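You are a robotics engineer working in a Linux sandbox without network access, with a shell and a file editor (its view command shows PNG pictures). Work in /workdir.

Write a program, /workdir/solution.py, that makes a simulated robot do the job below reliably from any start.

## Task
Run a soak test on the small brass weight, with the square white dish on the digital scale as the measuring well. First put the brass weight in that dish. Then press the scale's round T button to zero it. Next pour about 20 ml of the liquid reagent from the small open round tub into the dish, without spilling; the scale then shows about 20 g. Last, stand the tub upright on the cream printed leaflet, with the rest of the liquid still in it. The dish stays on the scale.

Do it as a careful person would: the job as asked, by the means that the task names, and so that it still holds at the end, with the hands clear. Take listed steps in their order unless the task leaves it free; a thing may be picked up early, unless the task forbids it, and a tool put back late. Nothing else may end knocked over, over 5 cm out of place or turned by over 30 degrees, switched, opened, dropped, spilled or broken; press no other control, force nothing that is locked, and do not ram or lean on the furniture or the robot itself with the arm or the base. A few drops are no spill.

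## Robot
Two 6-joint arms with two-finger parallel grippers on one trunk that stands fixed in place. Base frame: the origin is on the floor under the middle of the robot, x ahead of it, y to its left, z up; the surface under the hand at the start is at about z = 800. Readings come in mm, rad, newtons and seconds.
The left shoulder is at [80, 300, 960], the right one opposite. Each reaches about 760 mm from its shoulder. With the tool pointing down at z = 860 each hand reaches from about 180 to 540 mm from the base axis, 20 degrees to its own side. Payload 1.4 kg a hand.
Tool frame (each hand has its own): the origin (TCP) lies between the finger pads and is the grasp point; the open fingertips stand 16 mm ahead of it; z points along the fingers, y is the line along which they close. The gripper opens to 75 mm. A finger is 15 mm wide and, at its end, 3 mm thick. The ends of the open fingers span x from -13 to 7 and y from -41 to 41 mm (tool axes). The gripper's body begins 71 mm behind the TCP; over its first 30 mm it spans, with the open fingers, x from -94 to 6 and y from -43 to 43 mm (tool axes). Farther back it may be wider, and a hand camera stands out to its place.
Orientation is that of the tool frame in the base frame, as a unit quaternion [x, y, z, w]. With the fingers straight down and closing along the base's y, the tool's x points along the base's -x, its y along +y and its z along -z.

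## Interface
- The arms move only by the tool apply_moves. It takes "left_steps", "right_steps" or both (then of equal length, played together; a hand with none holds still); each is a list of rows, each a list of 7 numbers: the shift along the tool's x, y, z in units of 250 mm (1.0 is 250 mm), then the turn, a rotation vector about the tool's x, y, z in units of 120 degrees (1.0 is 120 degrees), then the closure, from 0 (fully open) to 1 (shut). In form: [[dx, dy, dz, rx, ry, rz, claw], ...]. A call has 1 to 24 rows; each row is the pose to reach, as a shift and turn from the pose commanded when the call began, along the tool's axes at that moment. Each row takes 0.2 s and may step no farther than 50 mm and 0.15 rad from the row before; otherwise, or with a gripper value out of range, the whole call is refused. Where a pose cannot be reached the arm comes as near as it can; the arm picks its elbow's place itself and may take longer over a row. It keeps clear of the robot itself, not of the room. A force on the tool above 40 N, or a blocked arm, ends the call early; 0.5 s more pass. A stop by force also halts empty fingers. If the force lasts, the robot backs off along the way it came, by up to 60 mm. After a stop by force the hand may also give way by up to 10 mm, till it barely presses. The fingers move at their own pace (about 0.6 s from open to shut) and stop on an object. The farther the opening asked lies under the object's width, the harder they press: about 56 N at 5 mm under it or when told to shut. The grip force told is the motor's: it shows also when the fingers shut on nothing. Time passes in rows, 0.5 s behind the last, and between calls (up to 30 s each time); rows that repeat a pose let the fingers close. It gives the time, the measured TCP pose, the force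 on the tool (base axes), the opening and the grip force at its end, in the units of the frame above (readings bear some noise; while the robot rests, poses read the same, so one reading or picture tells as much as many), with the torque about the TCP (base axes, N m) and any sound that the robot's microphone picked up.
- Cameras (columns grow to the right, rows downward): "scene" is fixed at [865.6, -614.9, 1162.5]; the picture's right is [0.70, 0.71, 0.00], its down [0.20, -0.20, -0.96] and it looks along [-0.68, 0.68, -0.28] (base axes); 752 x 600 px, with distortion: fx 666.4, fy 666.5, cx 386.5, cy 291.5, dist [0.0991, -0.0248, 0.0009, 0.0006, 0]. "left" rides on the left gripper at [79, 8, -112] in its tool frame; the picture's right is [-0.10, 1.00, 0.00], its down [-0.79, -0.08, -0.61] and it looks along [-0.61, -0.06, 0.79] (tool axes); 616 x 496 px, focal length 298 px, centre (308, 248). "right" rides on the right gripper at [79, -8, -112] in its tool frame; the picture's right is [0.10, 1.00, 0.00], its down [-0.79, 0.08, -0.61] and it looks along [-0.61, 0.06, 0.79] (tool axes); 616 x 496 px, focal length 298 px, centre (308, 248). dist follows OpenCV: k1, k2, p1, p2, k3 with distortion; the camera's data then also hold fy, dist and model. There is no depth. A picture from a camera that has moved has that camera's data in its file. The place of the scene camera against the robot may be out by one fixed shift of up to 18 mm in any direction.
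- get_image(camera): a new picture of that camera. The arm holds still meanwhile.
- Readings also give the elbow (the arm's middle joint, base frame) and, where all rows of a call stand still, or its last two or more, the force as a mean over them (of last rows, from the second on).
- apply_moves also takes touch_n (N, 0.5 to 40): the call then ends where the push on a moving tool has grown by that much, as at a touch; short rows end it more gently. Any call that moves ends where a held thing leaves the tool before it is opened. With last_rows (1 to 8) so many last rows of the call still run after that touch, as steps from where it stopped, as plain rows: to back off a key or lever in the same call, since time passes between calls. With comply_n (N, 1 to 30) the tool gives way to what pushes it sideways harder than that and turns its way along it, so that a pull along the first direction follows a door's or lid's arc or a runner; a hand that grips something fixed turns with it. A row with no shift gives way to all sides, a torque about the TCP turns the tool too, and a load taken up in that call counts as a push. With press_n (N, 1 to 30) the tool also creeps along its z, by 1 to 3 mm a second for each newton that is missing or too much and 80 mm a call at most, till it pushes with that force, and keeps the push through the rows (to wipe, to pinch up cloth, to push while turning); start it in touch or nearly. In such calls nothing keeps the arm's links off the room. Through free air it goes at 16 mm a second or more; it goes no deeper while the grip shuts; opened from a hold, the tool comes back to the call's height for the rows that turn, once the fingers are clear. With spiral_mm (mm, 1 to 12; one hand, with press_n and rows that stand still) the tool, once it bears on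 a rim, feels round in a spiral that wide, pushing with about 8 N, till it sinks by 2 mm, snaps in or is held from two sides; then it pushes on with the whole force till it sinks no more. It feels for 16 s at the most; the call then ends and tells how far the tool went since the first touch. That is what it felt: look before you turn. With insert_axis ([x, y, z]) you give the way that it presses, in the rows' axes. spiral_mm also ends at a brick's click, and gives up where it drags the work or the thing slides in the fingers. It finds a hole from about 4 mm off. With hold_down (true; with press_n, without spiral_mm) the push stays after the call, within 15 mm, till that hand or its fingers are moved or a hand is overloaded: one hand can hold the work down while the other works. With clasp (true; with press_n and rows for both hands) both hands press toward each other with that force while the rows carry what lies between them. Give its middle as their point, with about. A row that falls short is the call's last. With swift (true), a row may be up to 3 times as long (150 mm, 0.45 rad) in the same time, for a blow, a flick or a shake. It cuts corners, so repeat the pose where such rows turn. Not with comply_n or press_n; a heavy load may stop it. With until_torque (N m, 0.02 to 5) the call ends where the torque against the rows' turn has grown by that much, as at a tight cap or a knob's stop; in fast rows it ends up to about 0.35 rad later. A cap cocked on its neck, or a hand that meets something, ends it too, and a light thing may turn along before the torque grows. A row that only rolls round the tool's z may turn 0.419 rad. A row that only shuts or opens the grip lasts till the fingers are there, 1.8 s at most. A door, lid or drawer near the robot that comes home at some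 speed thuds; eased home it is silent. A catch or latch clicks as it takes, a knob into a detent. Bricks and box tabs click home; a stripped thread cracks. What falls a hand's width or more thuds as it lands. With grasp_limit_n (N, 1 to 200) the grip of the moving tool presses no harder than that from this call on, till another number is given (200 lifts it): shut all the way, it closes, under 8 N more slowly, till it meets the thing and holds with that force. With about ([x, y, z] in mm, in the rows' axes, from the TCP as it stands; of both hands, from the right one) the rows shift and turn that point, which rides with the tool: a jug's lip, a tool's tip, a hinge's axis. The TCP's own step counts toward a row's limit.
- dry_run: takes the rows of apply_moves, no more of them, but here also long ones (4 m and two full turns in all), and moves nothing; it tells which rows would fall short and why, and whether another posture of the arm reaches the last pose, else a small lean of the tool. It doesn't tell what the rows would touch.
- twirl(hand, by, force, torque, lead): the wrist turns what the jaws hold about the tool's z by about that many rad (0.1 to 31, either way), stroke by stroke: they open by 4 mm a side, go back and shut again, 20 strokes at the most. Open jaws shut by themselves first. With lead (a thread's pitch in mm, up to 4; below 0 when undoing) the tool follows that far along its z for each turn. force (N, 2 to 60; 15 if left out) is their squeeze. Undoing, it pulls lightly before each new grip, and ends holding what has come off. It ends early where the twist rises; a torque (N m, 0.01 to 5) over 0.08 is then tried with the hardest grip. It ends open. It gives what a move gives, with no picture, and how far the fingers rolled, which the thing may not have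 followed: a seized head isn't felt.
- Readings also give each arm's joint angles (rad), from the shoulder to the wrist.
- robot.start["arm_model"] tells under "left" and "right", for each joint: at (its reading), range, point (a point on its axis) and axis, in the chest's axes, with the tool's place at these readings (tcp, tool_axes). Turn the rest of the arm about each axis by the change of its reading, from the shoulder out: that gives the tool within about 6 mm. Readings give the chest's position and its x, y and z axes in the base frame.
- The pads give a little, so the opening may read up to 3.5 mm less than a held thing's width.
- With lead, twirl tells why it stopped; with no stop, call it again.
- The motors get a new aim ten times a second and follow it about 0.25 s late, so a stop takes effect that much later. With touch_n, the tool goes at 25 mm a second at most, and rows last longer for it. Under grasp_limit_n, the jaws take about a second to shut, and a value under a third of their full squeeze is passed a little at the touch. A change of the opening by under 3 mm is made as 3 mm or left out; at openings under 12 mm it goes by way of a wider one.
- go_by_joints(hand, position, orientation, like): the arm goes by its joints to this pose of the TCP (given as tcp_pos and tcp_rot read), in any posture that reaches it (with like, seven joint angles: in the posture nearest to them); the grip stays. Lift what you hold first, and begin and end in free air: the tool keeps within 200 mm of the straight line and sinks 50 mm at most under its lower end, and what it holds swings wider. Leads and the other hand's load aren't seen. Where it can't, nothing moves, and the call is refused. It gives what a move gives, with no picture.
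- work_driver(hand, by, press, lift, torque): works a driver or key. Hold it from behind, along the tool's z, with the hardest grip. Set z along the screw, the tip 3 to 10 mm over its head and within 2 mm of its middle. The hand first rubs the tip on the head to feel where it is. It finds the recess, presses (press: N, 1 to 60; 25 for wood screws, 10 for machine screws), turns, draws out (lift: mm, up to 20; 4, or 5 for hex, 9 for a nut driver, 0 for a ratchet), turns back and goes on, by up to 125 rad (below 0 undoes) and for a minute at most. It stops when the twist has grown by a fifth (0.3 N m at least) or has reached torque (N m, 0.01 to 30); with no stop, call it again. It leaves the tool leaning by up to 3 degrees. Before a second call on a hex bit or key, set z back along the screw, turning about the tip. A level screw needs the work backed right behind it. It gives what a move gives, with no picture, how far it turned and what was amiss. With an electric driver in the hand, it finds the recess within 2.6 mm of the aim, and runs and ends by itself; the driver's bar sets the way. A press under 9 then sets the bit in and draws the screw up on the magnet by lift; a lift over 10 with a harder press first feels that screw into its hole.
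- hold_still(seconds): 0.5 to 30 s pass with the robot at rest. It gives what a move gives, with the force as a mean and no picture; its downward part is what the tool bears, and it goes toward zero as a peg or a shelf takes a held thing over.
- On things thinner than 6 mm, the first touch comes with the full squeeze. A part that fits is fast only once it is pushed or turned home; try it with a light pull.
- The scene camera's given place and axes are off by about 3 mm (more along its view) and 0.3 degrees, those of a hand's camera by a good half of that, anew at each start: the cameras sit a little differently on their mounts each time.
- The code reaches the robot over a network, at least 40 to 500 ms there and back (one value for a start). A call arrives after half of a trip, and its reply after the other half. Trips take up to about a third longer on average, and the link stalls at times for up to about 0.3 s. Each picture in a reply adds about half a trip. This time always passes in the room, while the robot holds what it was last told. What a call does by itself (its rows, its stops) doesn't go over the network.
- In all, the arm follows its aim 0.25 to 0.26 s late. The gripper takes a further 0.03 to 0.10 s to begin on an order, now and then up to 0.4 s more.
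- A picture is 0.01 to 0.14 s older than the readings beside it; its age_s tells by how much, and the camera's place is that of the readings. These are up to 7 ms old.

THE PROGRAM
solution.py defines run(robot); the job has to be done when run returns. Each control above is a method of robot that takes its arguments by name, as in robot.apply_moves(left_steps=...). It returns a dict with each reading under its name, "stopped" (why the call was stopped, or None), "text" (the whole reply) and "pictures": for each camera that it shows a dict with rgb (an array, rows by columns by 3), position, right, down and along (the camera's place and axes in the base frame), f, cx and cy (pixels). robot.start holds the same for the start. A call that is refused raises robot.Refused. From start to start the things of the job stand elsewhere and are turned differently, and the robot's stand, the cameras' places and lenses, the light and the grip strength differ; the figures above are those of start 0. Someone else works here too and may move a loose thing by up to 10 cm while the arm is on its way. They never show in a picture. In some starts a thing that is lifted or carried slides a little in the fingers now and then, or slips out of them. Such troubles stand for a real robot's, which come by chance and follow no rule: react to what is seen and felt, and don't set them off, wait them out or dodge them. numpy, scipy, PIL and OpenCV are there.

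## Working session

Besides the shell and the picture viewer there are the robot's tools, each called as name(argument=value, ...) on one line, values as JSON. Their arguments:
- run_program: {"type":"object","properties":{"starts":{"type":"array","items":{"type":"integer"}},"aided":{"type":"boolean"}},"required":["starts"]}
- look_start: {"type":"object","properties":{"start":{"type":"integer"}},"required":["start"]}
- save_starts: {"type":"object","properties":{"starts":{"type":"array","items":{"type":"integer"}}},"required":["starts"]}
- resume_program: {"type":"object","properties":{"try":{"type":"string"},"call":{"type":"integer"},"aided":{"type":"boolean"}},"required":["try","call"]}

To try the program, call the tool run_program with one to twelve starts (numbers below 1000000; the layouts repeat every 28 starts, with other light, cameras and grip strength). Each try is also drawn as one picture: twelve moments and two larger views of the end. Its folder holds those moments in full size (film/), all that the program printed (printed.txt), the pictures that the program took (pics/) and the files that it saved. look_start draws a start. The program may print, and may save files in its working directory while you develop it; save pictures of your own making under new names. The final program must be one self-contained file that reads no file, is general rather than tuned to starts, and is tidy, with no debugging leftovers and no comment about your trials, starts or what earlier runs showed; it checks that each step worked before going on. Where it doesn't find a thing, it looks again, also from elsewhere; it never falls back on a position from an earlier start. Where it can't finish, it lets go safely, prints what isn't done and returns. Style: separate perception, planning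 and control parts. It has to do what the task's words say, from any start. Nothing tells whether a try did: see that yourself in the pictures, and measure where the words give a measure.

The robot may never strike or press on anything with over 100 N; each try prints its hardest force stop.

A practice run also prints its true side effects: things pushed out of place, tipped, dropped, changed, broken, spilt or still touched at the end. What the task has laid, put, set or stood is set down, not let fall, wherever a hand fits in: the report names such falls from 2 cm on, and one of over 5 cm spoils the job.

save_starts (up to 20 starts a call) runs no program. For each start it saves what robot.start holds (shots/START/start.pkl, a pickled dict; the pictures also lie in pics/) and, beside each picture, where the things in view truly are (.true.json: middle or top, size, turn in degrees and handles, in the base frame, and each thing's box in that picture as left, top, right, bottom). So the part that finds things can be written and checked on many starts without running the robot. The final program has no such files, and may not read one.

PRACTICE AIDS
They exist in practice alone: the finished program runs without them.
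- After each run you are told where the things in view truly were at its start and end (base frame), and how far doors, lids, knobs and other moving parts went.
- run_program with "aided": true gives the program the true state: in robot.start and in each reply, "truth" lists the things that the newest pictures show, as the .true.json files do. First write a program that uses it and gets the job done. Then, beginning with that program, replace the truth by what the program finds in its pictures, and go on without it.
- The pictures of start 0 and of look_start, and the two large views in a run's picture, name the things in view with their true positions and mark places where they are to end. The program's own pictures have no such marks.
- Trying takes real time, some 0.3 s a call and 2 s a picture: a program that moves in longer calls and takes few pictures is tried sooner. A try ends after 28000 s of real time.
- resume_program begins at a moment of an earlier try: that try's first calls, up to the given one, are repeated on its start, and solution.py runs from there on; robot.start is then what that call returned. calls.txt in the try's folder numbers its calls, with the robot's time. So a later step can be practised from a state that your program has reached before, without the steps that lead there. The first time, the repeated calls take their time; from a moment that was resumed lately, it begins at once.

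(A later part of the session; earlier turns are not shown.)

```bash
cd /workdir; cat build.sh; wc -l src/*.py; cat src/a_head.py
```

```text
#!/bin/sh
cd /workdir/src
cat a_head.py b_percept.py c_display.py d_plan.py e_control.py f_task.py > ../clean.py
if [ "$1" = clean ]; then cp ../clean.py ../solution.py; else cat ../clean.py z_debug.py > ../solution.py; fi
python3 -m py_compile ../solution.py
  174 src/a_head.py
  454 src/b_percept.py
   80 src/c_display.py
  234 src/d_plan.py
  172 src/e_control.py
  377 src/f_task.py
   40 src/z_debug.py
 1531 total
"""Soak test: weight into the dish, zero the scale, pour 20 g, stand the tub on the leaflet.

Parts, from top to bottom: geometry, perception, planning, control and the task itself.
Lengths are in mm and angles in rad, in the base frame unless said otherwise.
"""
import itertools
from collections import namedtuple

import cv2
import numpy as np
from scipy.spatial.transform import Rotation

DEG = np.pi / 180
UP = np.array([0.0, 0.0, 1.0])
SIDES = ("right", "left")

# Sizes of the things, and heights of their faces where they stand.
TABLE_Z = 800.0
SCALE_SIZE, SCALE_TOP = (170.0, 220.0), TABLE_Z + 18
DISPLAY_AT, DISPLAY_SIZE = (0.0, -86.0), (60.0, 24.0)
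BUTTON_AT, BUTTON_RADIUS, BUTTON_TOP = (55.0, -86.0), 9.0, SCALE_TOP + 3
DISH_SIZE, DISH_FLOOR, DISH_RIM = (100.0, 100.0), SCALE_TOP + 3, SCALE_TOP + 22
LEAFLET_SIZE = (210.0, 150.0)
TUB_RADIUS, TUB_FOOT_RADIUS, TUB_TAPER, TUB_HEIGHT = 33.5, 27.5, 0.107, 57.0
WEIGHT_RADIUS, WEIGHT_HEIGHT = 5.5, 14.0
FULL_OPENING = 75.0
DOSE = 20  # grams to pour


class Setback(Exception):
    """A step did not work out; the message says what was seen."""


# ----------------------------------------------------------------------------- geometry

def turn(vector):
    """Rotation matrix of a rotation vector."""
    return cv2.Rodrigues(np.asarray(vector, float))[0]


def turn_of(matrix):
    """Rotation vector of a rotation matrix."""
    return Rotation.from_matrix(matrix).as_rotvec()


def level(angle):
    """Horizontal unit vector of a heading."""
    return np.array([np.cos(angle), np.sin(angle), 0.0])


def heading_of(vector):
    return np.arctan2(vector[1], vector[0])


def norm(vector):
    return np.linalg.norm(vector, axis=-1)


class Pose(namedtuple("Pose", "p R")):
    """A frame: its origin and its axes (as columns)."""

    def apply(self, points):
        return np.asarray(points, float) @ self.R.T + self.p

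    def local(self, points):
        return (np.asarray(points, float) - self.p) @ self.R

    def shifted(self, shift):
        return Pose(self.p + shift, self.R)

    def twisted(self, twist):
        """Shifted by twist[:3] and turned about its origin by twist[3:]."""
        return Pose(self.p + twist[:3], turn(twist[3:]) @ self.R)

    def twist_to(self, other):
        return np.r_[other.p - self.p, turn_of(other.R @ self.R.T)]

    def times(self, other):
        return Pose(self.apply(other.p), self.R @ other.R)

    def inverse(self):
        return Pose(-self.p @ self.R, self.R.T)


def upright(x, y, yaw=0.0):
    """Frame of a thing that stands level; heights in it are heights above the floor."""
    return Pose(np.array([x, y, 0.0]), turn(UP * yaw))


def tool_pose(point, heading, lean, at=(0, 0, 0)):
    """Fingers down, leaning toward a heading, with the tool's point `at` on `point`."""
    axes = turn(UP * heading) @ turn([0, -lean, 0]) @ np.diag([-1.0, 1.0, -1.0])
    return Pose(point - axes @ at, axes)


def hand_points(side, opening):
    """Points on the skin of a gripper, in its tool frame: each finger, the body, the camera."""
    finger = np.array([[4, 0, 16], [-6, 0, 16], [4, 3, 16], [-6, 3, 16], [6, 0, 0], [-18, 0, 0],
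                       [5, 9, 0], [-15, 7, 0], [7, 0, -30], [-38, 0, -30], [5, 19, -30],
                       [-30, 17, -30], [7, 0, -68], [-66, 0, -68], [5, 36, -64], [-60, 36, -64]])
    finger = finger + [0, opening / 2, 0]
    body = list(itertools.product((7, -44, -94), (-44, 0, 44), (-70, -105)))
    wrist = list(itertools.product((-10, -80), (-35, 35), (-150, -200)))
    camera = list(itertools.product((66, 92), (-14, 14), (-102, -128)))
    return [finger, finger * [1, -1, 1], np.array(body + wrist, float),
            np.array(camera, float) + [0, 8 if side == "left" else -8, 0]]


def tub_radius(height):
    """Radius of the tub's tapered wall below its collar."""
    return TUB_FOOT_RADIUS + TUB_TAPER * height


def tub_points():
    """Points on the tub's wall, from the middle of its foot."""
    ring = np.array([level(a) for a in np.arange(16) * np.pi / 8])
    return np.vstack([ring * TUB_FOOT_RADIUS, ring * TUB_RADIUS + UP * TUB_HEIGHT])


class Chain:
    """Kinematics of one arm, from the model that the robot gives of itself."""

    JOINTS = [0, 1, 3, 4, 5, 6]
    ELBOW_BEND = 0.62  # least reading of the elbow that leaves it clearly bent

    def __init__(self, start, side):
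        model = start["arm_model"][side]
        chest = Pose(np.array(start["chest position"]), np.array(start["chest axes"]).T)
        self.at = np.array(model["at"])[self.JOINTS]
        self.low, self.high = np.array(model["range"])[self.JOINTS].T + [[0.06], [-0.06]]
        self.low[2] = self.ELBOW_BEND
        self.points = chest.apply(model["point"])[self.JOINTS]
        axes = np.array(model["axis"])[self.JOINTS] @ chest.R.T
        self.axes = axes / norm(axes)[:, None]
        self.tool = chest.times(Pose(np.array(model["tcp"]),
                                     turn(turn_of(np.array(model["tool_axes"]).T))))

    def forward(self, joints):
        """The tool's pose and its Jacobian (shift, then turn)."""
        link, points, axes = Pose(np.zeros(3), np.eye(3)), [], []
        for point, axis, angle in zip(self.points, self.axes, joints - self.at):
            points.append(link.apply(point))
            axes.append(link.R @ axis)
            spin = turn(axis * angle)
            link = link.times(Pose(point - spin @ point, spin))
        tool, axes = link.times(self.tool), np.array(axes)
        return tool, np.vstack([np.cross(axes, tool.p - points).T, axes.T])

    @staticmethod
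    def joint_step(jacobian, twist):
        weights = np.array([1, 1, 1, 200, 200, 200])
        scaled = jacobian * weights[:, None]
        return np.linalg.solve(scaled.T @ scaled + 25 * np.eye(6), scaled.T @ (twist * weights))

    def inverse(self, pose):
        """Joint angles that reach the pose with the elbow up, or None."""
        joints = self.at.copy()
        joints[0] = self.azimuth(pose.p)
        for _ in range(16):
            tool, jacobian = self.forward(joints)
            twist = tool.twist_to(pose)
            if norm(twist[:3]) < 0.5 and norm(twist[3:]) < 0.003:
                return joints
            step = self.joint_step(jacobian, twist)
            joints = np.clip(joints + step / max(1, abs(step).max() / 0.5), self.low, self.high)
        return None

    def azimuth(self, point):
        return heading_of(point - self.points[0])

    def radius(self, point):
        return norm((point - self.points[0])[:2])
```

```bash
cd /workdir; cat src/b_percept.py
```

```text
# ----------------------------------------------------------------------------- perception

class View:
    """One picture, with the camera's place as read and the frame that its error turns about."""

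    def __init__(self, camera, picture, pivot=None):
        self.camera, self.rgb = camera, np.ascontiguousarray(picture["rgb"])
        axes = np.array([picture["right"], picture["down"], picture["along"]], float).T
        eye = Pose(np.array(picture["position"], float), turn(turn_of(axes)))
        self.pivot = pivot or eye
        self.mount = self.pivot.inverse().times(eye)
        self.focal = np.array([picture["f"], picture.get("fy", picture["f"])])
        self.centre = np.array([picture["cx"], picture["cy"]]) - 0.5
        self.lens = picture.get("dist", (0, 0, 0, 0, 0))
        self.soft = cv2.GaussianBlur(np.sqrt(self.rgb.astype(np.float32)), (0, 0), 0.8)
        self.free = np.ones(self.rgb.shape[:2], np.uint8)
        self.correct(np.zeros(6))

    def correct(self, twist):
        self.eye = self.pivot.twisted(twist).times(self.mount)

    def project(self, points):
        """Pixels of points; those behind the camera land far outside the picture."""
        local = self.eye.local(points)
        depth = np.maximum(local[..., 2], 0.2 * norm(local[..., :2]) + 1e-6)
        x, y = local[..., 0] / depth, local[..., 1] / depth
        k1, k2, p1, p2, k3 = self.lens
        r2 = np.minimum(x * x + y * y, 2.0)
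        gain = 1 + r2 * (k1 + r2 * (k2 + r2 * k3))
        return np.stack([x * gain + 2 * p1 * x * y + p2 * (r2 + 2 * x * x),
                         y * gain + 2 * p2 * x * y + p1 * (r2 + 2 * y * y)],
                        -1) * self.focal + self.centre

    def cover(self, mask, points, margin):
        """Blanks in the mask what the hull of the points hides."""
        if self.eye.local(points)[:, 2].max() > 0:
            hull = cv2.convexHull(np.round(self.project(points)).astype(np.int32))
            cv2.fillConvexPoly(mask, hull, 0)
            cv2.polylines(mask, [hull], True, 0, margin)

    @staticmethod
    def sample(image, pixels):
        pixels = pixels.astype(np.float32)
        return cv2.remap(image, pixels[..., 0], pixels[..., 1], cv2.INTER_LINEAR)

    def plan_view(self, image, frame, half, z, step):
        """The image laid out on a level patch about a frame; rows run along the frame's y."""
        x, y = np.meshgrid(*(np.arange(-h, h + step / 2, step) for h in half))
        points = frame.apply(np.stack([x, y, np.full_like(x, z)], -1))
        return self.sample(image, self.project(points)), points


# An outline is rows of: point (3), way along it (3), way across it (3), and whether the
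# picture is expected to darken in that last way (1).

def rounded_box(size, corner, z, darker_outside=True, at=(0, 0), spacing=5.0):
    """Outline of a level rectangle with round corners."""
    rows = []
    for quarter in range(4):
        out, along = level(quarter * np.pi / 2), level((quarter + 1) * np.pi / 2)
        reach, run = (np.roll(size, quarter) / 2) - corner
        count = int(2 * run / spacing)
        rows += [(out * (reach + corner) + along * run * ((2 * i + 1) / count - 1), out)
                 for i in range(count)]
        count = int(corner * np.pi / 2 / spacing * 1.5)
        for i in range(count):
            ray = level((quarter + (i + 0.5) / count) * np.pi / 2)
            rows.append((out * reach + along * run + ray * corner, ray))
    return np.array([np.r_[point + [*at, z], np.cross(UP, out), out, darker_outside]
                     for point, out in rows])


def circle(radius, z, darker_outside=True, at=(0, 0), spacing=5.0):
    return rounded_box((2 * radius, 2 * radius), radius, z, darker_outside, at, spacing)


SCALE_EDGE = rounded_box(SCALE_SIZE, 22, SCALE_TOP - 0.5, spacing=7)
SCALE_MARKS = np.vstack([rounded_box(DISPLAY_SIZE, 0, SCALE_TOP + 0.3, False, DISPLAY_AT, 4),
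                         circle(BUTTON_RADIUS, BUTTON_TOP - 1.2, False, BUTTON_AT, 4)])
DISH_EDGE = rounded_box(DISH_SIZE, 12, DISH_RIM)
LEAFLET_EDGE = rounded_box(LEAFLET_SIZE, 0, TABLE_Z, spacing=7)
TUB_RIM = circle(TUB_RADIUS, TABLE_Z + TUB_HEIGHT)
TUB_BANDS = [(circle(tub_radius(height), TABLE_Z + height), blue_side)
             for height, blue_side in ((6.5, 1), (44.2, 1), (46.7, -1))]


def tub_outline(eye):
    """The tub's rim, the near halves of its blue bands, and its flanks as seen from the eye."""
    facing = lambda ring: ((eye - ring[:, :3]) * ring[:, 6:9]).sum(1) / norm(eye - ring[:, :3])
    parts = [TUB_RIM if eye[2] > TABLE_Z + TUB_HEIGHT + 25 else TUB_RIM[facing(TUB_RIM) > 0.1]]
    if len(parts[0]) < len(TUB_RIM):
        parts[0][:, 6:] = 0, 0, 1, 0
    for ring, blue_side in TUB_BANDS:
        near = ring[facing(ring) > 0.25]
        near[:, 6:9] = UP * blue_side
        parts.append(near)
    for height, hand in itertools.product(np.arange(10, 46, 3.5), (-1, 1)):
        radius = tub_radius(height)
        grazing = (radius + TUB_TAPER * (eye[2] - TABLE_Z - height)) / max(norm(eye[:2]), 1)
        if grazing < 0.8:
            out = level(heading_of(eye) + hand * np.arccos(grazing))
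            parts.append([np.r_[out * radius + UP * (TABLE_Z + height), UP + TUB_TAPER * out, out, 0]])
    return np.vstack(parts)


def outline_of(name, eye):
    """The outline of a thing in its own frame, for an eye given in that frame."""
    if name == "tub":
        return tub_outline(eye)
    return {"scale": np.vstack([SCALE_EDGE, SCALE_MARKS]), "dish": DISH_EDGE,
            "leaflet": LEAFLET_EDGE}[name]


def match_edges(view, free, frame, outline, reach):
    """Seeks the picture's edge across each visible point of an outline, within `reach` pixels.

    Gives the rows seen, their normals in the picture, the edges' offsets and their strengths.
    """
    points = frame.apply(outline[:, :3])
    pixels = view.project(points)
    along = view.project(points + 0.3 * outline[:, 3:6] @ frame.R.T) - pixels
    along /= norm(along)[:, None] + 1e-9
    normal = along[:, ::-1] * [1, -1]
    across = view.project(points + 0.3 * outline[:, 6:9] @ frame.R.T) - pixels
    normal *= np.where((normal * across).sum(1) < 0, -1, 1)[:, None]
    spacing = 0.5 if reach < 5 else 1.0
    steps = np.arange(-reach - spacing, reach + 1.5 * spacing, spacing)
    line = pixels[:, None] + normal[:, None] * steps[:, None]
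    clear = view.sample(free, line) > 0
    seen = clear[:, abs(steps) <= 3].all(1)
    profile = sum(view.sample(view.soft, line + along[:, None] * s) for s in (-2, 0, 2)) / 3
    slope = (profile[:, 2:] - profile[:, :-2]) / (2 * spacing)
    strength = norm(slope) * (clear[:, 2:] & clear[:, :-2])
    strength *= np.where((slope[..., 0] > 0) & (outline[:, 9:] > 0), 0.25, 1)
    steps, rows = steps[1:-1], np.arange(len(points))
    peak = np.zeros_like(strength, bool)
    peak[:, 1:-1] = (strength[:, 1:-1] >= strength[:, :-2]) & (strength[:, 1:-1] > strength[:, 2:])
    best = (peak * np.sqrt(strength) * np.exp(-0.5 * (steps / reach) ** 2)).argmax(1)
    best = np.clip(best, 1, len(steps) - 2)
    before, top, after = (strength[rows, best + k] for k in (-1, 0, 1))
    offset = steps[best] + spacing * np.clip(
        0.5 * (before - after) / np.minimum(before - 2 * top + after, -1e-6), -1, 1)
    return seen, normal[seen], offset[seen], (top * peak[rows, best])[seen]


def sensitivity(view, points, normals, pivot, middle):
    """How points shift along normals in the picture per camera twist and per x, y, yaw."""
    pixels = view.project(points)
    pull = np.stack([((view.project(points + 0.1 * axis) - pixels) * normals).sum(1) / 0.1
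                     for axis in np.eye(3)], 1)
    return np.c_[-pull, -np.cross(points - pivot, pull), pull[:, :2],
                 np.cross(points - middle, pull)[:, 2]]


# A fit holds nine values (the camera's twist and the thing's x, y, yaw), what the picture
# tells about them (in information form) and how much of the thing bore it out.
Fit = namedtuple("Fit", "values information evidence share seen")


def fit_outline(view, free, name, values, prior, spread, reaches):
    """Draws the outline of a thing onto the picture's edges, starting from `values`."""
    stiffness = np.linalg.inv(spread)
    for reach in reaches:
        view.correct(values[:6])
        frame = upright(*values[6:])
        outline = outline_of(name, frame.local(view.eye.p))
        seen, normals, offsets, strength = match_edges(view, free, frame, outline, reach)
        if seen.sum() < 20:
            return None
        points = frame.apply(outline[seen, :3])
        jacobian = sensitivity(view, points, normals, view.pivot.p + values[:3], frame.p)
        step = np.zeros(9)
        for _ in range(4):
            miss = offsets - jacobian @ step
            weights = (strength > 0.2) / (1 + (miss / (0.3 * reach)) ** 2) * 40 / len(points)
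            information = jacobian.T @ (jacobian * weights[:, None])
            evidence = jacobian.T @ (weights * offsets)
            step = np.linalg.solve(information + stiffness,
                                   evidence + stiffness @ (prior - values))
        evidence = evidence + information @ values
        values = values + step
    good = (abs(offsets - jacobian @ step) < 1.0) & (strength > 0.3)
    return Fit(values, information, evidence, good.mean(), seen.mean())


def outline_guesses(view, free, name, middle, half, count):
    """Likely x, y, yaw of a thing within `half` of a middle, from the edges in plan view."""
    edge = {"scale": SCALE_EDGE, "dish": DISH_EDGE, "leaflet": LEAFLET_EDGE, "tub": TUB_RIM}[name]
    size = norm(edge[:, :2]).max()
    step = 4.0 if size > 100 else 2.0
    pad = int(size / step) + 2
    patch = [upright(*middle), (half + pad * step,) * 2, edge[0, 2], step]
    red, points = view.plan_view(cv2.GaussianBlur(view.soft[..., 0], (0, 0), 1.0), *patch)
    clear = cv2.erode(view.plan_view(free, *patch)[0], np.ones((3, 3), np.uint8))
    slope = np.stack([cv2.Sobel(red, cv2.CV_32F, *axis) for axis in ((1, 0), (0, 1))], -1) / 8
    slope *= (clear / (norm(slope) + 0.3))[..., None]
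    slope = cv2.GaussianBlur(slope, (0, 0), 1.3 if size > 100 else 0.7)
    span = len(red) - 2 * pad
    yaws = np.arange(0, {"tub": 1, "dish": 90}.get(name, 180), 5) * DEG
    scores = np.zeros((len(yaws), span, span), np.float32)
    for score, yaw in zip(scores, yaws):
        axes = turn(UP * yaw)[:2, :2]
        for row in edge[::2]:
            x, y = np.round(axes @ row[:2] / step).astype(int) + pad
            out = (axes @ row[6:8]).astype(np.float32)
            window = slope[y:y + span, x:x + span]
            score -= window[..., 0] * out[0] + window[..., 1] * out[1]
    best, guesses = scores.max(0), []
    for _ in range(count):
        y, x = np.unravel_index(best.argmax(), best.shape)
        yaw = yaws[scores[:, y, x].argmax()]
        guesses += [np.r_[points[y + pad, x + pad, :2], yaw + flip]
                    for flip in ((0, -np.pi) if name == "scale" else (0,))]
        cv2.circle(best, (int(x), int(y)), int(size / step / 3), -1e3, -1)
    return guesses


def brass_spots(view, middle, half, z):
    """Places at height z of brass-coloured spots of the weight's size, the likeliest first."""
    step = 0.5 if half < 80 else 1.0
    patch = [upright(*middle), (half, half), z, step]
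    colour, points = view.plan_view(view.soft, *patch)
    clear = view.plan_view(view.free, *patch)[0]
    colour = colour ** 2 + 6
    warmth = np.log((colour[..., 0] + colour[..., 1]) / (2 * colour[..., 2]))
    warmth = cv2.GaussianBlur(warmth, (0, 0), 0.8 / step)
    window = np.ones((int(26 / step) | 1,) * 2, np.uint8)
    rise = cv2.morphologyEx(warmth, cv2.MORPH_TOPHAT, window) * clear
    spots = []
    for _ in range(25):
        y, x = np.unravel_index(rise.argmax(), rise.shape)
        height = rise[y, x]
        if height < 0.4:
            break
        labels = cv2.connectedComponents((warmth > warmth[y, x] - 0.55 * height).astype(np.uint8))[1]
        spot = labels == labels[y, x]
        rise[cv2.dilate(spot.astype(np.uint8), window[:5, :5]) > 0] = 0
        ray = points[y, x] - view.eye.p
        length = 2 * WEIGHT_RADIUS + WEIGHT_HEIGHT * norm(ray[:2]) / abs(ray[2])
        area = spot.sum() * step ** 2 / (2 * WEIGHT_RADIUS * (length - 2.4))
        if not 0.4 < area < 1.9 or not clear[spot].all():
            continue
        place = points[spot].mean(0)
        red, green, _ = colour[spot].mean(0)
        if 0.6 < green / red < 1.05 and norm(points[spot] - place).max() < 0.7 * length + 3:
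            spots.append((abs(np.log(area)) - height, place))
    return [place for _, place in sorted(spots, key=lambda spot: spot[0])]


class World:
    """Where the things stand and how far each camera is from where it is read.

    One Kalman filter holds both, so a thing of known shape seen from a hand corrects that
    hand's pose. An arm's error is made of fixed parts (a twist of its base, a twist of its
    tool, offsets of its joints), a twist that wanders with the posture, and the joints' play.
    """

    THINGS = ("scale", "dish", "leaflet", "tub", "weight")
    ARM_SPREAD = np.r_[[7.0] * 3, [0.5 * DEG] * 3, [1.8] * 3, [0.2 * DEG] * 3,
                       np.array([0.2, 0.8, 0.4, 3.0, 2.0, 3.0]) * DEG,
                       [1.2] * 3, [0.3 * DEG] * 3, np.array([3, 1, 1, 1, 1, 1]) * 0.05 * DEG]
    SCENE_SPREAD = np.r_[[10.0] * 3, [0.3 * DEG] * 3]
    LOOSE = np.array([150.0, 150.0, 1.0])
    TABLE_MIDDLE, TABLE_HALF = (450.0, -100.0), 480.0

    def __init__(self, chains):
        self.chains, self.slots, spreads = chains, {}, []
        for name, spread in ([(side, self.ARM_SPREAD) for side in SIDES]
                             + [("scene", self.SCENE_SPREAD)]
                             + [(thing, self.LOOSE) for thing in self.THINGS]):
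            self.slots[name] = np.arange(len(spread)) + len(spreads)
            spreads += list(spread)
        self.mean, self.cov = np.zeros(len(spreads)), np.diag(np.square(spreads))
        self.joints = {side: chains[side].at for side in SIDES}
        self.known = set()

    # -- the arms' errors

    def arm_moved(self, side, joints):
        change = joints - self.joints[side]
        self.joints[side] = joints
        keep = np.exp(-np.r_[np.zeros(18), [norm(change) / 4] * 6, abs(change) / 0.03])
        slots = self.slots[side]
        self.mean[slots] *= keep
        self.cov[slots] *= keep[:, None]
        self.cov[:, slots] *= keep
        self.cov[slots, slots] += (1 - keep ** 2) * self.ARM_SPREAD ** 2

    def error_map(self, camera, joints=None):
        """Matrix that turns the state into the twist from a camera's read pose to its true one."""
        matrix = np.zeros((6, len(self.mean)))
        if camera == "scene":
            matrix[:, self.slots[camera]] = np.eye(6)
        else:
            chain, slots = self.chains[camera], self.slots[camera]
            joints = self.joints[camera] if joints is None else joints
            tool, jacobian = chain.forward(joints + self.mean[slots[12:18]] / 2)
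            base = np.eye(6)
            base[:3, 3:] = np.cross(tool.p - chain.points[0], np.eye(3))
            matrix[:, slots] = np.hstack([base, np.kron(np.eye(2), tool.R), jacobian,
                                          np.eye(6), jacobian])
        return matrix

    def error(self, camera, joints=None):
        return self.error_map(camera, joints) @ self.mean

    def felt(self, side, arm, too_high):
        """Takes in a touch: the tool's point at `arm` from the TCP was believed this much too high."""
        row = np.r_[UP, np.cross(arm, UP)] @ self.error_map(side)
        self.absorb(row[None], np.array([[1.0]]), np.array([row @ self.mean - too_high]))

    def absorb(self, matrix, information, evidence):
        spread = matrix @ self.cov @ matrix.T
        gain = self.cov @ matrix.T @ np.linalg.inv(np.eye(len(matrix)) + information @ spread)
        self.mean = self.mean + gain @ (evidence - information @ matrix @ self.mean)
        self.cov = self.cov - gain @ information @ matrix @ self.cov
        self.cov = (self.cov + self.cov.T) / 2

    # -- the things

    def frame(self, name):
        return upright(*self.mean[self.slots[name]])

    def place(self, name, z, at=(0, 0)):
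        return self.frame(name).apply([*at, z])

    def put(self, name, values, spread=LOOSE):
        slots = self.slots[name]
        self.mean[slots] = values
        self.cov[slots] = 0
        self.cov[:, slots] = 0
        self.cov[slots, slots] = np.square(spread)
        self.known.add(name)

    def floor_at(self, point):
        """Height of the face that a small thing would stand on at this place."""
        for name, size, z in (("dish", DISH_SIZE, DISH_FLOOR), ("scale", SCALE_SIZE, SCALE_TOP)):
            if name in self.known and (2 * abs(self.frame(name).local(point)[:2]) < size).all():
                return z
        return TABLE_Z

    def belief(self, view, name):
        """Map from the state to a fit's nine values, with their mean and covariance."""
        matrix = np.vstack([self.error_map(view.camera), np.eye(len(self.mean))[self.slots[name]]])
        return matrix, matrix @ self.mean, matrix @ self.cov @ matrix.T

    def loosened(self, spread):
        loose = np.diag(np.r_[np.zeros(6), self.LOOSE ** 2])
        loose[:6, :6] = spread[:6, :6]
        return loose

    def take_in(self, view, name, fit):
        """Adds a fit to the belief; a thing seen far from where it was believed has been moved."""
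        matrix, prior, spread = self.belief(view, name)
        period = {"scale": 2 * np.pi, "dish": np.pi / 2, "leaflet": np.pi}.get(name, 1e-9)
        spin = np.eye(9)[8] * np.round((prior[8] - fit.values[8]) / period) * period
        values, evidence = fit.values + spin, fit.evidence + fit.information @ spin
        gap = values - prior
        surprise = gap @ fit.information @ np.linalg.solve(np.eye(9) + spread @ fit.information, gap)
        if name not in self.known or surprise > 30:
            self.put(name, values[6:])
        self.absorb(matrix, fit.information, evidence)
        view.correct(self.error(view.camera))

    def clear_of_others(self, view, name):
        """The view's free pixels, less those where a taller thing may hide this one."""
        free = view.free.copy()
        view.correct(self.error(view.camera))
        if "dish" in self.known and name in ("scale", "leaflet"):
            rim = self.frame("dish").apply(DISH_EDGE[::3, :3])
            view.cover(free, np.vstack([rim, rim - UP * (DISH_RIM - SCALE_TOP)]), 1)
        if "tub" in self.known and name != "tub":
            view.cover(free, self.place("tub", TABLE_Z) + tub_points(), 1)
        return free

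    def locate(self, view, name):
        """Looks for a thing in a picture: where it is believed, then all over. True if found."""
        if name == "weight":
            return self.locate_weight(view)
        free = self.clear_of_others(view, name)
        _, prior, spread = self.belief(view, name)
        fits = []
        if name in self.known:
            fits = [fit_outline(view, free, name, prior, prior, spread, reaches)
                    for reaches in ((4, 3, 2, 2), (14, 10, 6, 4, 3, 2, 2))]
            fits = [fit for fit in fits if fit and fit.share > 0.7 and fit.seen > 0.3]
        if not any(fit.share > 0.8 for fit in fits):
            fits += self.search(view, free, name, prior, self.loosened(spread))
        if fits:
            self.take_in(view, name, max(fits, key=lambda fit: fit.share))
        else:
            view.correct(prior[:6])
        return bool(fits)

    def search(self, view, free, name, prior, spread):
        if name == "dish":
            if "scale" not in self.known:
                return []
            middle, half = self.frame("scale").p[:2], 70.0
        elif name in self.known:
            middle, half = prior[6:8], 160.0
        else:
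            middle, half = self.TABLE_MIDDLE, self.TABLE_HALF
        tilts = [np.zeros(6)]
        doubt = np.sqrt(spread[3, 3] + spread[4, 4])
        if doubt > 2 * DEG:
            tilts += [np.r_[0, 0, 0, level(k * np.pi / 3) * doubt] for k in range(6)]
        fits = []
        for tilt in tilts:
            view.correct(prior[:6] + tilt)
            for guess in outline_guesses(view, free, name, middle, half, 3):
                fit = fit_outline(view, free, name, np.r_[prior[:6] + tilt, guess],
                                  np.r_[prior[:6], guess], spread, (12, 9, 6, 4, 3, 2, 2))
                if fit and fit.share > 0.72 and fit.seen > 0.55:
                    fits.append(fit)
            if any(fit.share > 0.85 for fit in fits):
                break
        return fits

    def locate_weight(self, view):
        _, prior, spread = self.belief(view, "weight")
        view.correct(prior[:6])
        areas = [(self.TABLE_MIDDLE, self.TABLE_HALF)]
        if "weight" in self.known:
            areas = [(prior[6:8], 50.0), (prior[6:8], 180.0)]
        for middle, half in areas:
            z = self.floor_at(np.r_[middle, 0]) + WEIGHT_HEIGHT / 2
            for spot in brass_spots(view, middle, half, z):
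                ray = spot - view.eye.p
                spot = spot + ray * (self.floor_at(spot) + WEIGHT_HEIGHT / 2 - z) / ray[2]
                if min(chain.radius(spot) for chain in self.chains.values()) < 680:
                    values = np.r_[prior[:6], spot[:2], 0]
                    jacobian = sensitivity(view, np.array([spot, spot]), np.eye(2),
                                           view.pivot.p + prior[:3], spot)
                    blur = 0.7 + 0.7 * view.focal[0] / norm(ray)
                    information = jacobian.T @ jacobian / blur ** 2
                    self.take_in(view, "weight", Fit(values, information, information @ values, 1, 1))
                    return True
        return False


def seen_hold(view, hold):
    """The tool's pose in the held tub's frame, from the hand's own picture; None if unclear."""
    foot = Pose(UP * TABLE_Z, np.eye(3))
    view.pivot = foot.times(hold)
    spread = np.diag(np.r_[5, 2, 5, 2 * DEG, 8 * DEG, 0.1 * DEG, [1e-3] * 3] ** 2)
    starts = [np.r_[0, 0, rise, 0, pitch * DEG, np.zeros(4)]
              for rise, pitch in itertools.product((0, 5, -5), (0, 8, -8))]
    fits = [fit_outline(view, view.bare, "tub", start, np.zeros(9), spread, (12, 8, 5, 3, 2, 2))
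            for start in starts]
    fit = max(filter(None, fits), key=lambda fit: fit.share, default=None)
    return hold.twisted(fit.values[:6]) if fit and fit.share > 0.6 else None
```

```bash
cd /workdir; cat src/c_display.py src/d_plan.py
```

```text
# The display's characters: width of the cell and the middle lines of the strokes.
SIX = [(9.6, 12.2), (8.4, 13.6), (6.4, 14.1), (3.6, 12.8), (2.3, 9), (2.3, 6), (3.4, 2.4),
       (6.2, 1), (9, 2.2), (9.9, 4.9), (9, 7.5), (6.5, 8.6), (3.8, 7.6), (2.5, 5.5)]


def oval(x, y, half_width, half_height):
    return [(x + half_width * np.cos(a), y + half_height * np.sin(a))
            for a in np.linspace(0, 2 * np.pi, 17)]


GLYPHS = {
    "0": (12.2, [[(6.1, 14.1), (3.5, 13), (2.3, 9.8), (2.3, 5.3), (3.5, 2.1), (6.1, 1), (8.7, 2.1),
                  (9.9, 5.3), (9.9, 9.8), (8.7, 13), (6.1, 14.1)]]),
    "1": (12.2, [[(2.6, 11.4), (5.8, 13.8), (6.6, 13.8), (6.6, 1)], [(2.6, 1), (10.4, 1)]]),
    "2": (12.2, [[(2.3, 11.4), (3.3, 13.2), (6, 14.1), (8.6, 13.3), (9.6, 11), (8.4, 8.3),
                  (4.2, 4.7), (2.1, 1.2), (10.2, 1.2)]]),
    "3": (12.2, [[(2.2, 11.6), (3.4, 13.4), (6, 14.1), (8.6, 13.3), (9.4, 11.2), (8.2, 8.7),
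                  (5.3, 7.8), (8.6, 6.9), (9.8, 4.4), (8.8, 1.9), (6, 1), (3.2, 1.8), (2, 3.8)]]),
    "4": (12.2, [[(8.6, 1), (8.6, 13.8), (7.6, 13.8), (1.5, 4.7), (1.5, 4.2), (11, 4.2)]]),
    "5": (12.2, [[(9.7, 13.9), (3, 13.9), (2.6, 7.6), (4.4, 8.6), (6.8, 8.8), (9.1, 7.6), (10, 5),
                  (9, 2.1), (6.1, 1), (3.4, 1.7), (2.2, 3.6)]]),
    "6": (12.2, [SIX]),
    "7": (12.2, [[(2, 13.9), (10, 13.9), (7, 9), (5.4, 5), (4.9, 1)]]),
    "8": (12.2, [oval(6.1, 11.1, 3.5, 3.0), oval(6.1, 4.4, 3.9, 3.4)]),
    "9": (12.2, [[(12.2 - x, 15.1 - y) for x, y in SIX]]),
    "-": (7.3, [[(2.1, 5.8), (5.2, 5.8)]]),
    " ": (6.1, []),
    "g": (13.4, [oval(6.3, 5.9, 3.8, 4.8),
                 [(10.4, 10.6), (10.4, 0), (9.4, -2.6), (6.6, -3.6), (4, -3), (2.9, -1.8)]]),
}


class Display:
    """Reads the scale's display by comparing it with every number that it might show."""

    STEP, HALF, SLACK, BASELINE, STROKE = 0.5, (27.0, 10.5), 2.5, -5.4, 2.6
    NUMBERS = range(-45, 100)

    def __init__(self):
        self.patterns = [self.drawn(f"{number} g") for number in self.NUMBERS]

    def drawn(self, text):
        fine = 4 / self.STEP
        size = [int(2 * half / self.STEP) + 1 for half in self.HALF]
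        canvas = np.zeros((4 * size[1], 4 * size[0]), np.uint8)
        x = -sum(GLYPHS[character][0] for character in text) / 2
        for width, strokes in (GLYPHS[character] for character in text):
            lines = [np.round((np.array(stroke) + [x, self.BASELINE] + self.HALF) * fine + 1.5)
                     for stroke in strokes]
            cv2.polylines(canvas, [line.astype(np.int32) for line in lines], False, 1,
                          int(self.STROKE * fine))
            x += width
        return cv2.resize(canvas.astype(np.float32), size, interpolation=cv2.INTER_AREA)

    def ink(self, view, scale):
        """How much darker than its ground the display is, in plan view; None if it is hidden."""
        frame = Pose(scale.apply([*DISPLAY_AT, 0]), scale.R)
        patch = [frame, np.add(self.HALF, self.SLACK), SCALE_TOP + 0.3, self.STEP]
        if view.plan_view(view.free, *patch)[0][:, 10:-10].mean() < 0.98:
            return None
        green = view.plan_view(view.rgb[..., 1].astype(np.float32), *patch)[0]
        green = cv2.GaussianBlur(green, (0, 0), 0.8)
        disc = cv2.getStructuringElement(cv2.MORPH_ELLIPSE, (15, 15))
        return cv2.morphologyEx(green, cv2.MORPH_BLACKHAT, disc)

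    def read(self, view, scale):
        """The number shown and how clear it is: the misfit of the next best over its own."""
        ink = self.ink(view, scale)
        if ink is None:
            return None, 0.0
        misfits = [[1 - cv2.matchTemplate(ink, cv2.GaussianBlur(pattern, (0, 0), blur),
                                          cv2.TM_CCOEFF_NORMED).max() for pattern in self.patterns]
                   for blur in (1.2, 2.0)]
        misfit = np.array(min(misfits, key=min))
        best, second = np.argsort(misfit)[:2]
        if misfit[best] > 0.25:
            return None, 0.0
        return self.NUMBERS[best], misfit[second] / misfit[best]


# ----------------------------------------------------------------------------- planning

WEIGHT_GRIP = np.array([-2.0, 0.0, 10.5])  # tool point that goes on the weight's middle
TUB_GRIP = np.array([-3.0, 0.0, 2.0])      # tool point that goes on the tub's axis...
TUB_GRIP_HEIGHT = 31.0                     # ...this high above its foot
FINGERTIP = np.array([3.0, 0.0, 16.0])
WEIGHT_OPENING = 40.0
TUB_STANDOFFS = (85.0, 50.0, 0.0)
STEEPEST_POUR = 80 * DEG

# Where the tub's lip hangs, the heading of the hand, and the way that the tub tips from that.
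Pour = namedtuple("Pour", "spot heading aside")


def hand_skin(side, opening):
    """The gripper's points, with more between them so that nothing fits through."""
    return np.vstack([np.unique((part[:, None] + part).reshape(-1, 3) / 2, axis=0)
                      for part in hand_points(side, opening)])


def lowest_gap(points, z):
    return points[:, 2].min() - z


def line_between(start, end, shares):
    twist = start.twist_to(end)
    return [start.twisted(twist * share) for share in shares]


def next_tilt_step(tilt, poured):
    """How much farther to tip the tub: briskly till it runs, then by less and less."""
    if poured == 0:
        return (8 if tilt < 15 * DEG else 3) * DEG
    grams_per_degree = 2.6
    return np.clip((DOSE - poured) / grams_per_degree * 0.8, 0.5, 3) * DEG


class Planner:
    """Chooses poses that an arm can reach with room around the hand. Moves nothing."""

    def __init__(self, world):
        self.world, self.chains = world, world.chains

    def joints_for(self, side, pose):
        """Joint readings at which the tool truly has this pose, or None."""
        joints = None
        for _ in range(2):
            joints = self.chains[side].inverse(pose.twisted(-self.world.error(side, joints)))
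            if joints is None:
                break
        return joints

    def reaches(self, side, *poses):
        return all(self.joints_for(side, pose) is not None for pose in poses)

    def obstacles(self, points, ignore=()):
        """For each standing thing: how far the points are beside it, and the height of its top."""
        for name, size, top in (("scale", SCALE_SIZE, BUTTON_TOP), ("dish", DISH_SIZE, DISH_RIM),
                                ("tub", None, TABLE_Z + TUB_HEIGHT)):
            if name in self.world.known and name not in ignore:
                local = abs(self.world.frame(name).local(points)[:, :2])
                yield (norm(local) - TUB_RADIUS if size is None
                       else (local - np.divide(size, 2)).max(1)), top

    def room(self, points, ignore=()):
        """Least distance from the points to the table and to what stands on it."""
        gaps = [np.maximum(beside, points[:, 2] - top).min()
                for beside, top in self.obstacles(points, ignore)]
        return min(gaps + [np.inf if "table" in ignore else lowest_gap(points, TABLE_Z)])

    def route(self, side, start, end, skin, margin):
        """Poses to pass on the way to `end`: straight if there is room, else over the top."""
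        needed = min(margin, *(self.room(pose.apply(skin)) - 1 for pose in (start, end)))
        lowest = min(start.p[2], end.p[2])
        for height in (0, 15, 30, 45, 60, 80, 100, 130):
            stops = [start] + [pose.shifted(UP * (lowest + height - pose.p[2]))
                               for pose in (start, end) if pose.p[2] < lowest + height - 1] + [end]
            passed = [pose for leg in zip(stops, stops[1:])
                      for pose in line_between(*leg, np.linspace(0, 1, 15))]
            if (all(self.room(pose.apply(skin)) >= needed for pose in passed)
                    and self.reaches(side, *stops[1:-1])):
                return stops[1:]
        raise Setback("no free way for the %s hand" % side)

    def nearer_side(self, point):
        return sorted(SIDES, key=lambda side: self.chains[side].radius(point))

    # -- looking

    def surveys(self, side):
        """Poses that between them show all the table within an arm's reach."""
        inward = 1 if side == "right" else -1
        for azimuth, radius, height, lean in ((18, 290, 290, 23), (0, 230, 220, 6),
                                              (40, 300, 280, 26), (35, 230, 220, 6),
                                              (-15, 290, 290, 23), (-30, 230, 220, 6)):
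            point = self.chains[side].points[0] + level(inward * azimuth * DEG) * radius
            yield tool_pose(np.r_[point[:2], TABLE_Z + height], inward * azimuth * DEG, lean * DEG)

    def viewpoints(self, side, target, distances, elevations, swings=(0,)):
        """Poses whose camera sees the target in the part of its picture that the fingers leave."""
        skin = hand_skin(side, FULL_OPENING)
        for swing, distance, elevation in itertools.product(swings, distances, elevations):
            heading = self.chains[side].azimuth(target) + swing * DEG
            back = UP * np.sin(elevation * DEG) - level(heading) * np.cos(elevation * DEG)
            pose = tool_pose(target + back * distance, heading, (77 - elevation) * DEG,
                             hand_points(side, 0)[3].mean(0))
            if self.room(pose.apply(skin)) > 30 and self.reaches(side, pose):
                yield pose

    def display_viewpoints(self, side, busy):
        """Poses that see the display past the points in `busy`, and keep clear of them."""
        target = self.world.place("scale", SCALE_TOP, DISPLAY_AT)
        outward = 1 if side == "right" else -1
        skin, eye = hand_skin(side, 0)[::3], hand_points(side, 0)[3].mean(0)
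        corners = [self.world.place("scale", SCALE_TOP, np.add(DISPLAY_AT, (x, 0)))
                   for x in (-25, 25)]
        for elevations in ((40,), (52,), (33,)):
            for swing in (45, 25, 60, 5):
                for pose in self.viewpoints(side, target, (230, 280), elevations, [outward * swing]):
                    sight = np.vstack([np.linspace(corner, pose.apply(eye), 15) for corner in corners])
                    if (norm(pose.apply(skin)[:, None] - busy).min() > 55
                            and norm(sight[:, None] - busy).min() > 20):
                        yield pose
                        break

    # -- the weight and the button

    def weight_pose(self, side, point, lean, hover, ignore):
        """A grip pose for the weight at a point, with room for the open fingers, or None."""
        skin = hand_skin(side, WEIGHT_OPENING)
        options = []
        for swing in (0, 20, -20, 40, -40, 60, -60):
            heading = self.chains[side].azimuth(point) + swing * DEG
            pose = tool_pose(point, heading, lean, WEIGHT_GRIP)
            room = min(self.room(pose.apply(skin), ignore), 12)
            if room > 2 and self.reaches(side, pose.shifted(UP * hover), pose):
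                options.append((room, pose))
                if room == 12:
                    break
        return max(options, key=lambda option: option[0])[1] if options else None

    def weight_pick(self, side, lean):
        point = self.world.place("weight", 0)
        floor = self.world.floor_at(point)
        ignore = ("table",) if floor == TABLE_Z else ("table", "scale")
        return self.weight_pose(side, point + UP * (floor + WEIGHT_HEIGHT / 2), lean, 45, ignore)

    def weight_drop(self, side, lean):
        middle = self.world.place("dish", DISH_FLOOR + WEIGHT_HEIGHT / 2)
        point = middle - level(self.chains[side].azimuth(middle)) * 8
        return self.weight_pose(side, point, lean, 45, ("scale", "dish"))

    def weight_hand(self):
        """The hand and the lean that serve both to take the weight and to set it in the dish."""
        for side in self.nearer_side(self.world.place("weight", 0)):
            for lean in np.arange(15, 51, 5) * DEG:
                if self.weight_drop(side, lean - 2 * DEG) and self.weight_pick(side, lean):
                    return side, lean
        raise Setback("no hand reaches both the weight and the dish")

    def button_press(self, side):
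        point = self.world.place("scale", BUTTON_TOP, BUTTON_AT)
        skin = hand_skin(side, 0)
        for lean, swing in itertools.product(np.arange(15, 51, 5), (0, 25, -25)):
            heading = self.chains[side].azimuth(point) + swing * DEG
            pose = tool_pose(point, heading, lean * DEG, FINGERTIP)
            if (self.room(pose.apply(skin), ("scale",)) > 10
                    and self.reaches(side, pose.shifted(UP * 50), pose)):
                return pose
        raise Setback("the button is out of reach")

    # -- the tub; `hold` is the tool's pose in the frame of the tub's foot

    def tub_stance(self, side, foot, hold):
        """A frame for the standing tub at which the open hand has room to come and go, or None."""
        skin = hand_skin(side, FULL_OPENING)
        options = []
        for swing in (0, 12, -12, 25, -25, 40, -40):
            tub = Pose(foot, turn(UP * (self.chains[side].azimuth(foot) + swing * DEG)))
            grip = tub.times(hold)
            poses = [grip.shifted(-grip.R[:, 2] * standoff) for standoff in TUB_STANDOFFS]
            room = min(*(self.room(pose.apply(skin), ("tub", "table")) for pose in poses), 12)
            if room > 3 and self.reaches(side, *poses, grip.shifted(UP * 60)):
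                options.append((room, tub))
                if room == 12:
                    break
        return max(options, key=lambda option: option[0])[1] if options else None

    def leaflet_stance(self, side, hold):
        middle = self.world.place("leaflet", TABLE_Z)
        for nearer in (0, 15, 30):
            tub = self.tub_stance(side, middle - level(self.chains[side].azimuth(middle)) * nearer, hold)
            if tub and self.room(tub.apply(tub_points()), ("tub", "table")) > 8:
                return tub
        return None

    def pour_pose(self, side, pour, hold, tilt):
        """The tool's pose with the tub tipped over its lip, as low over the dish as is safe."""
        axes = turn(level(pour.heading + pour.aside + np.pi / 2) * tilt) @ turn(UP * pour.heading)
        lip = level(pour.aside) * TUB_RADIUS + UP * TUB_HEIGHT
        tub = Pose(np.r_[pour.spot, DISH_RIM + 25] - axes @ lip, axes)
        points = np.vstack([tub.apply(tub_points()),
                            tub.times(hold).apply(hand_skin(side, 2 * TUB_RADIUS))])
        lift = max([(top + 16 - np.maximum(beside - 15, 0) - points[:, 2]).max()
                    for beside, top in self.obstacles(points, ("tub",))] + [0])
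        return tub.shifted(UP * lift).times(hold)

    def pour(self, side, hold):
        """A way to tip the tub so that the stream passes ahead of the lower finger, or None."""
        middle = self.world.place("dish", 0)
        azimuth = self.chains[side].azimuth(middle)
        inward = 1 if side == "right" else -1
        for steepest in (STEEPEST_POUR, STEEPEST_POUR - 12 * DEG):
            for aside, nearer, swing in itertools.product((62, 70, 78, 86), (6, 20), (0, -15, -30)):
                heading, aside = azimuth + inward * swing * DEG, inward * aside * DEG
                spot = middle - level(azimuth) * nearer - level(heading + aside) * 6
                pour = Pour(spot[:2], heading, aside)
                if all(self.reaches(side, self.pour_pose(side, pour, hold, share * steepest))
                       for share in (1, 0.7, 0.35, 0)):
                    return pour
        return None

    def tub_hand(self):
        """The hand and the hold that serve to take the tub, to pour and to set it down."""
        foot = self.world.place("tub", TABLE_Z)
        for side in self.nearer_side(self.world.place("leaflet", 0)):
            for lean in (55, 50, 58, 44):
                hold = tool_pose(UP * TUB_GRIP_HEIGHT, 0, lean * DEG, TUB_GRIP)
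                if (self.tub_stance(side, foot, hold) and self.leaflet_stance(side, hold)
                        and self.pour(side, hold)):
                    return side, hold
        raise Setback("no hand reaches the tub, the dish and the leaflet")
```

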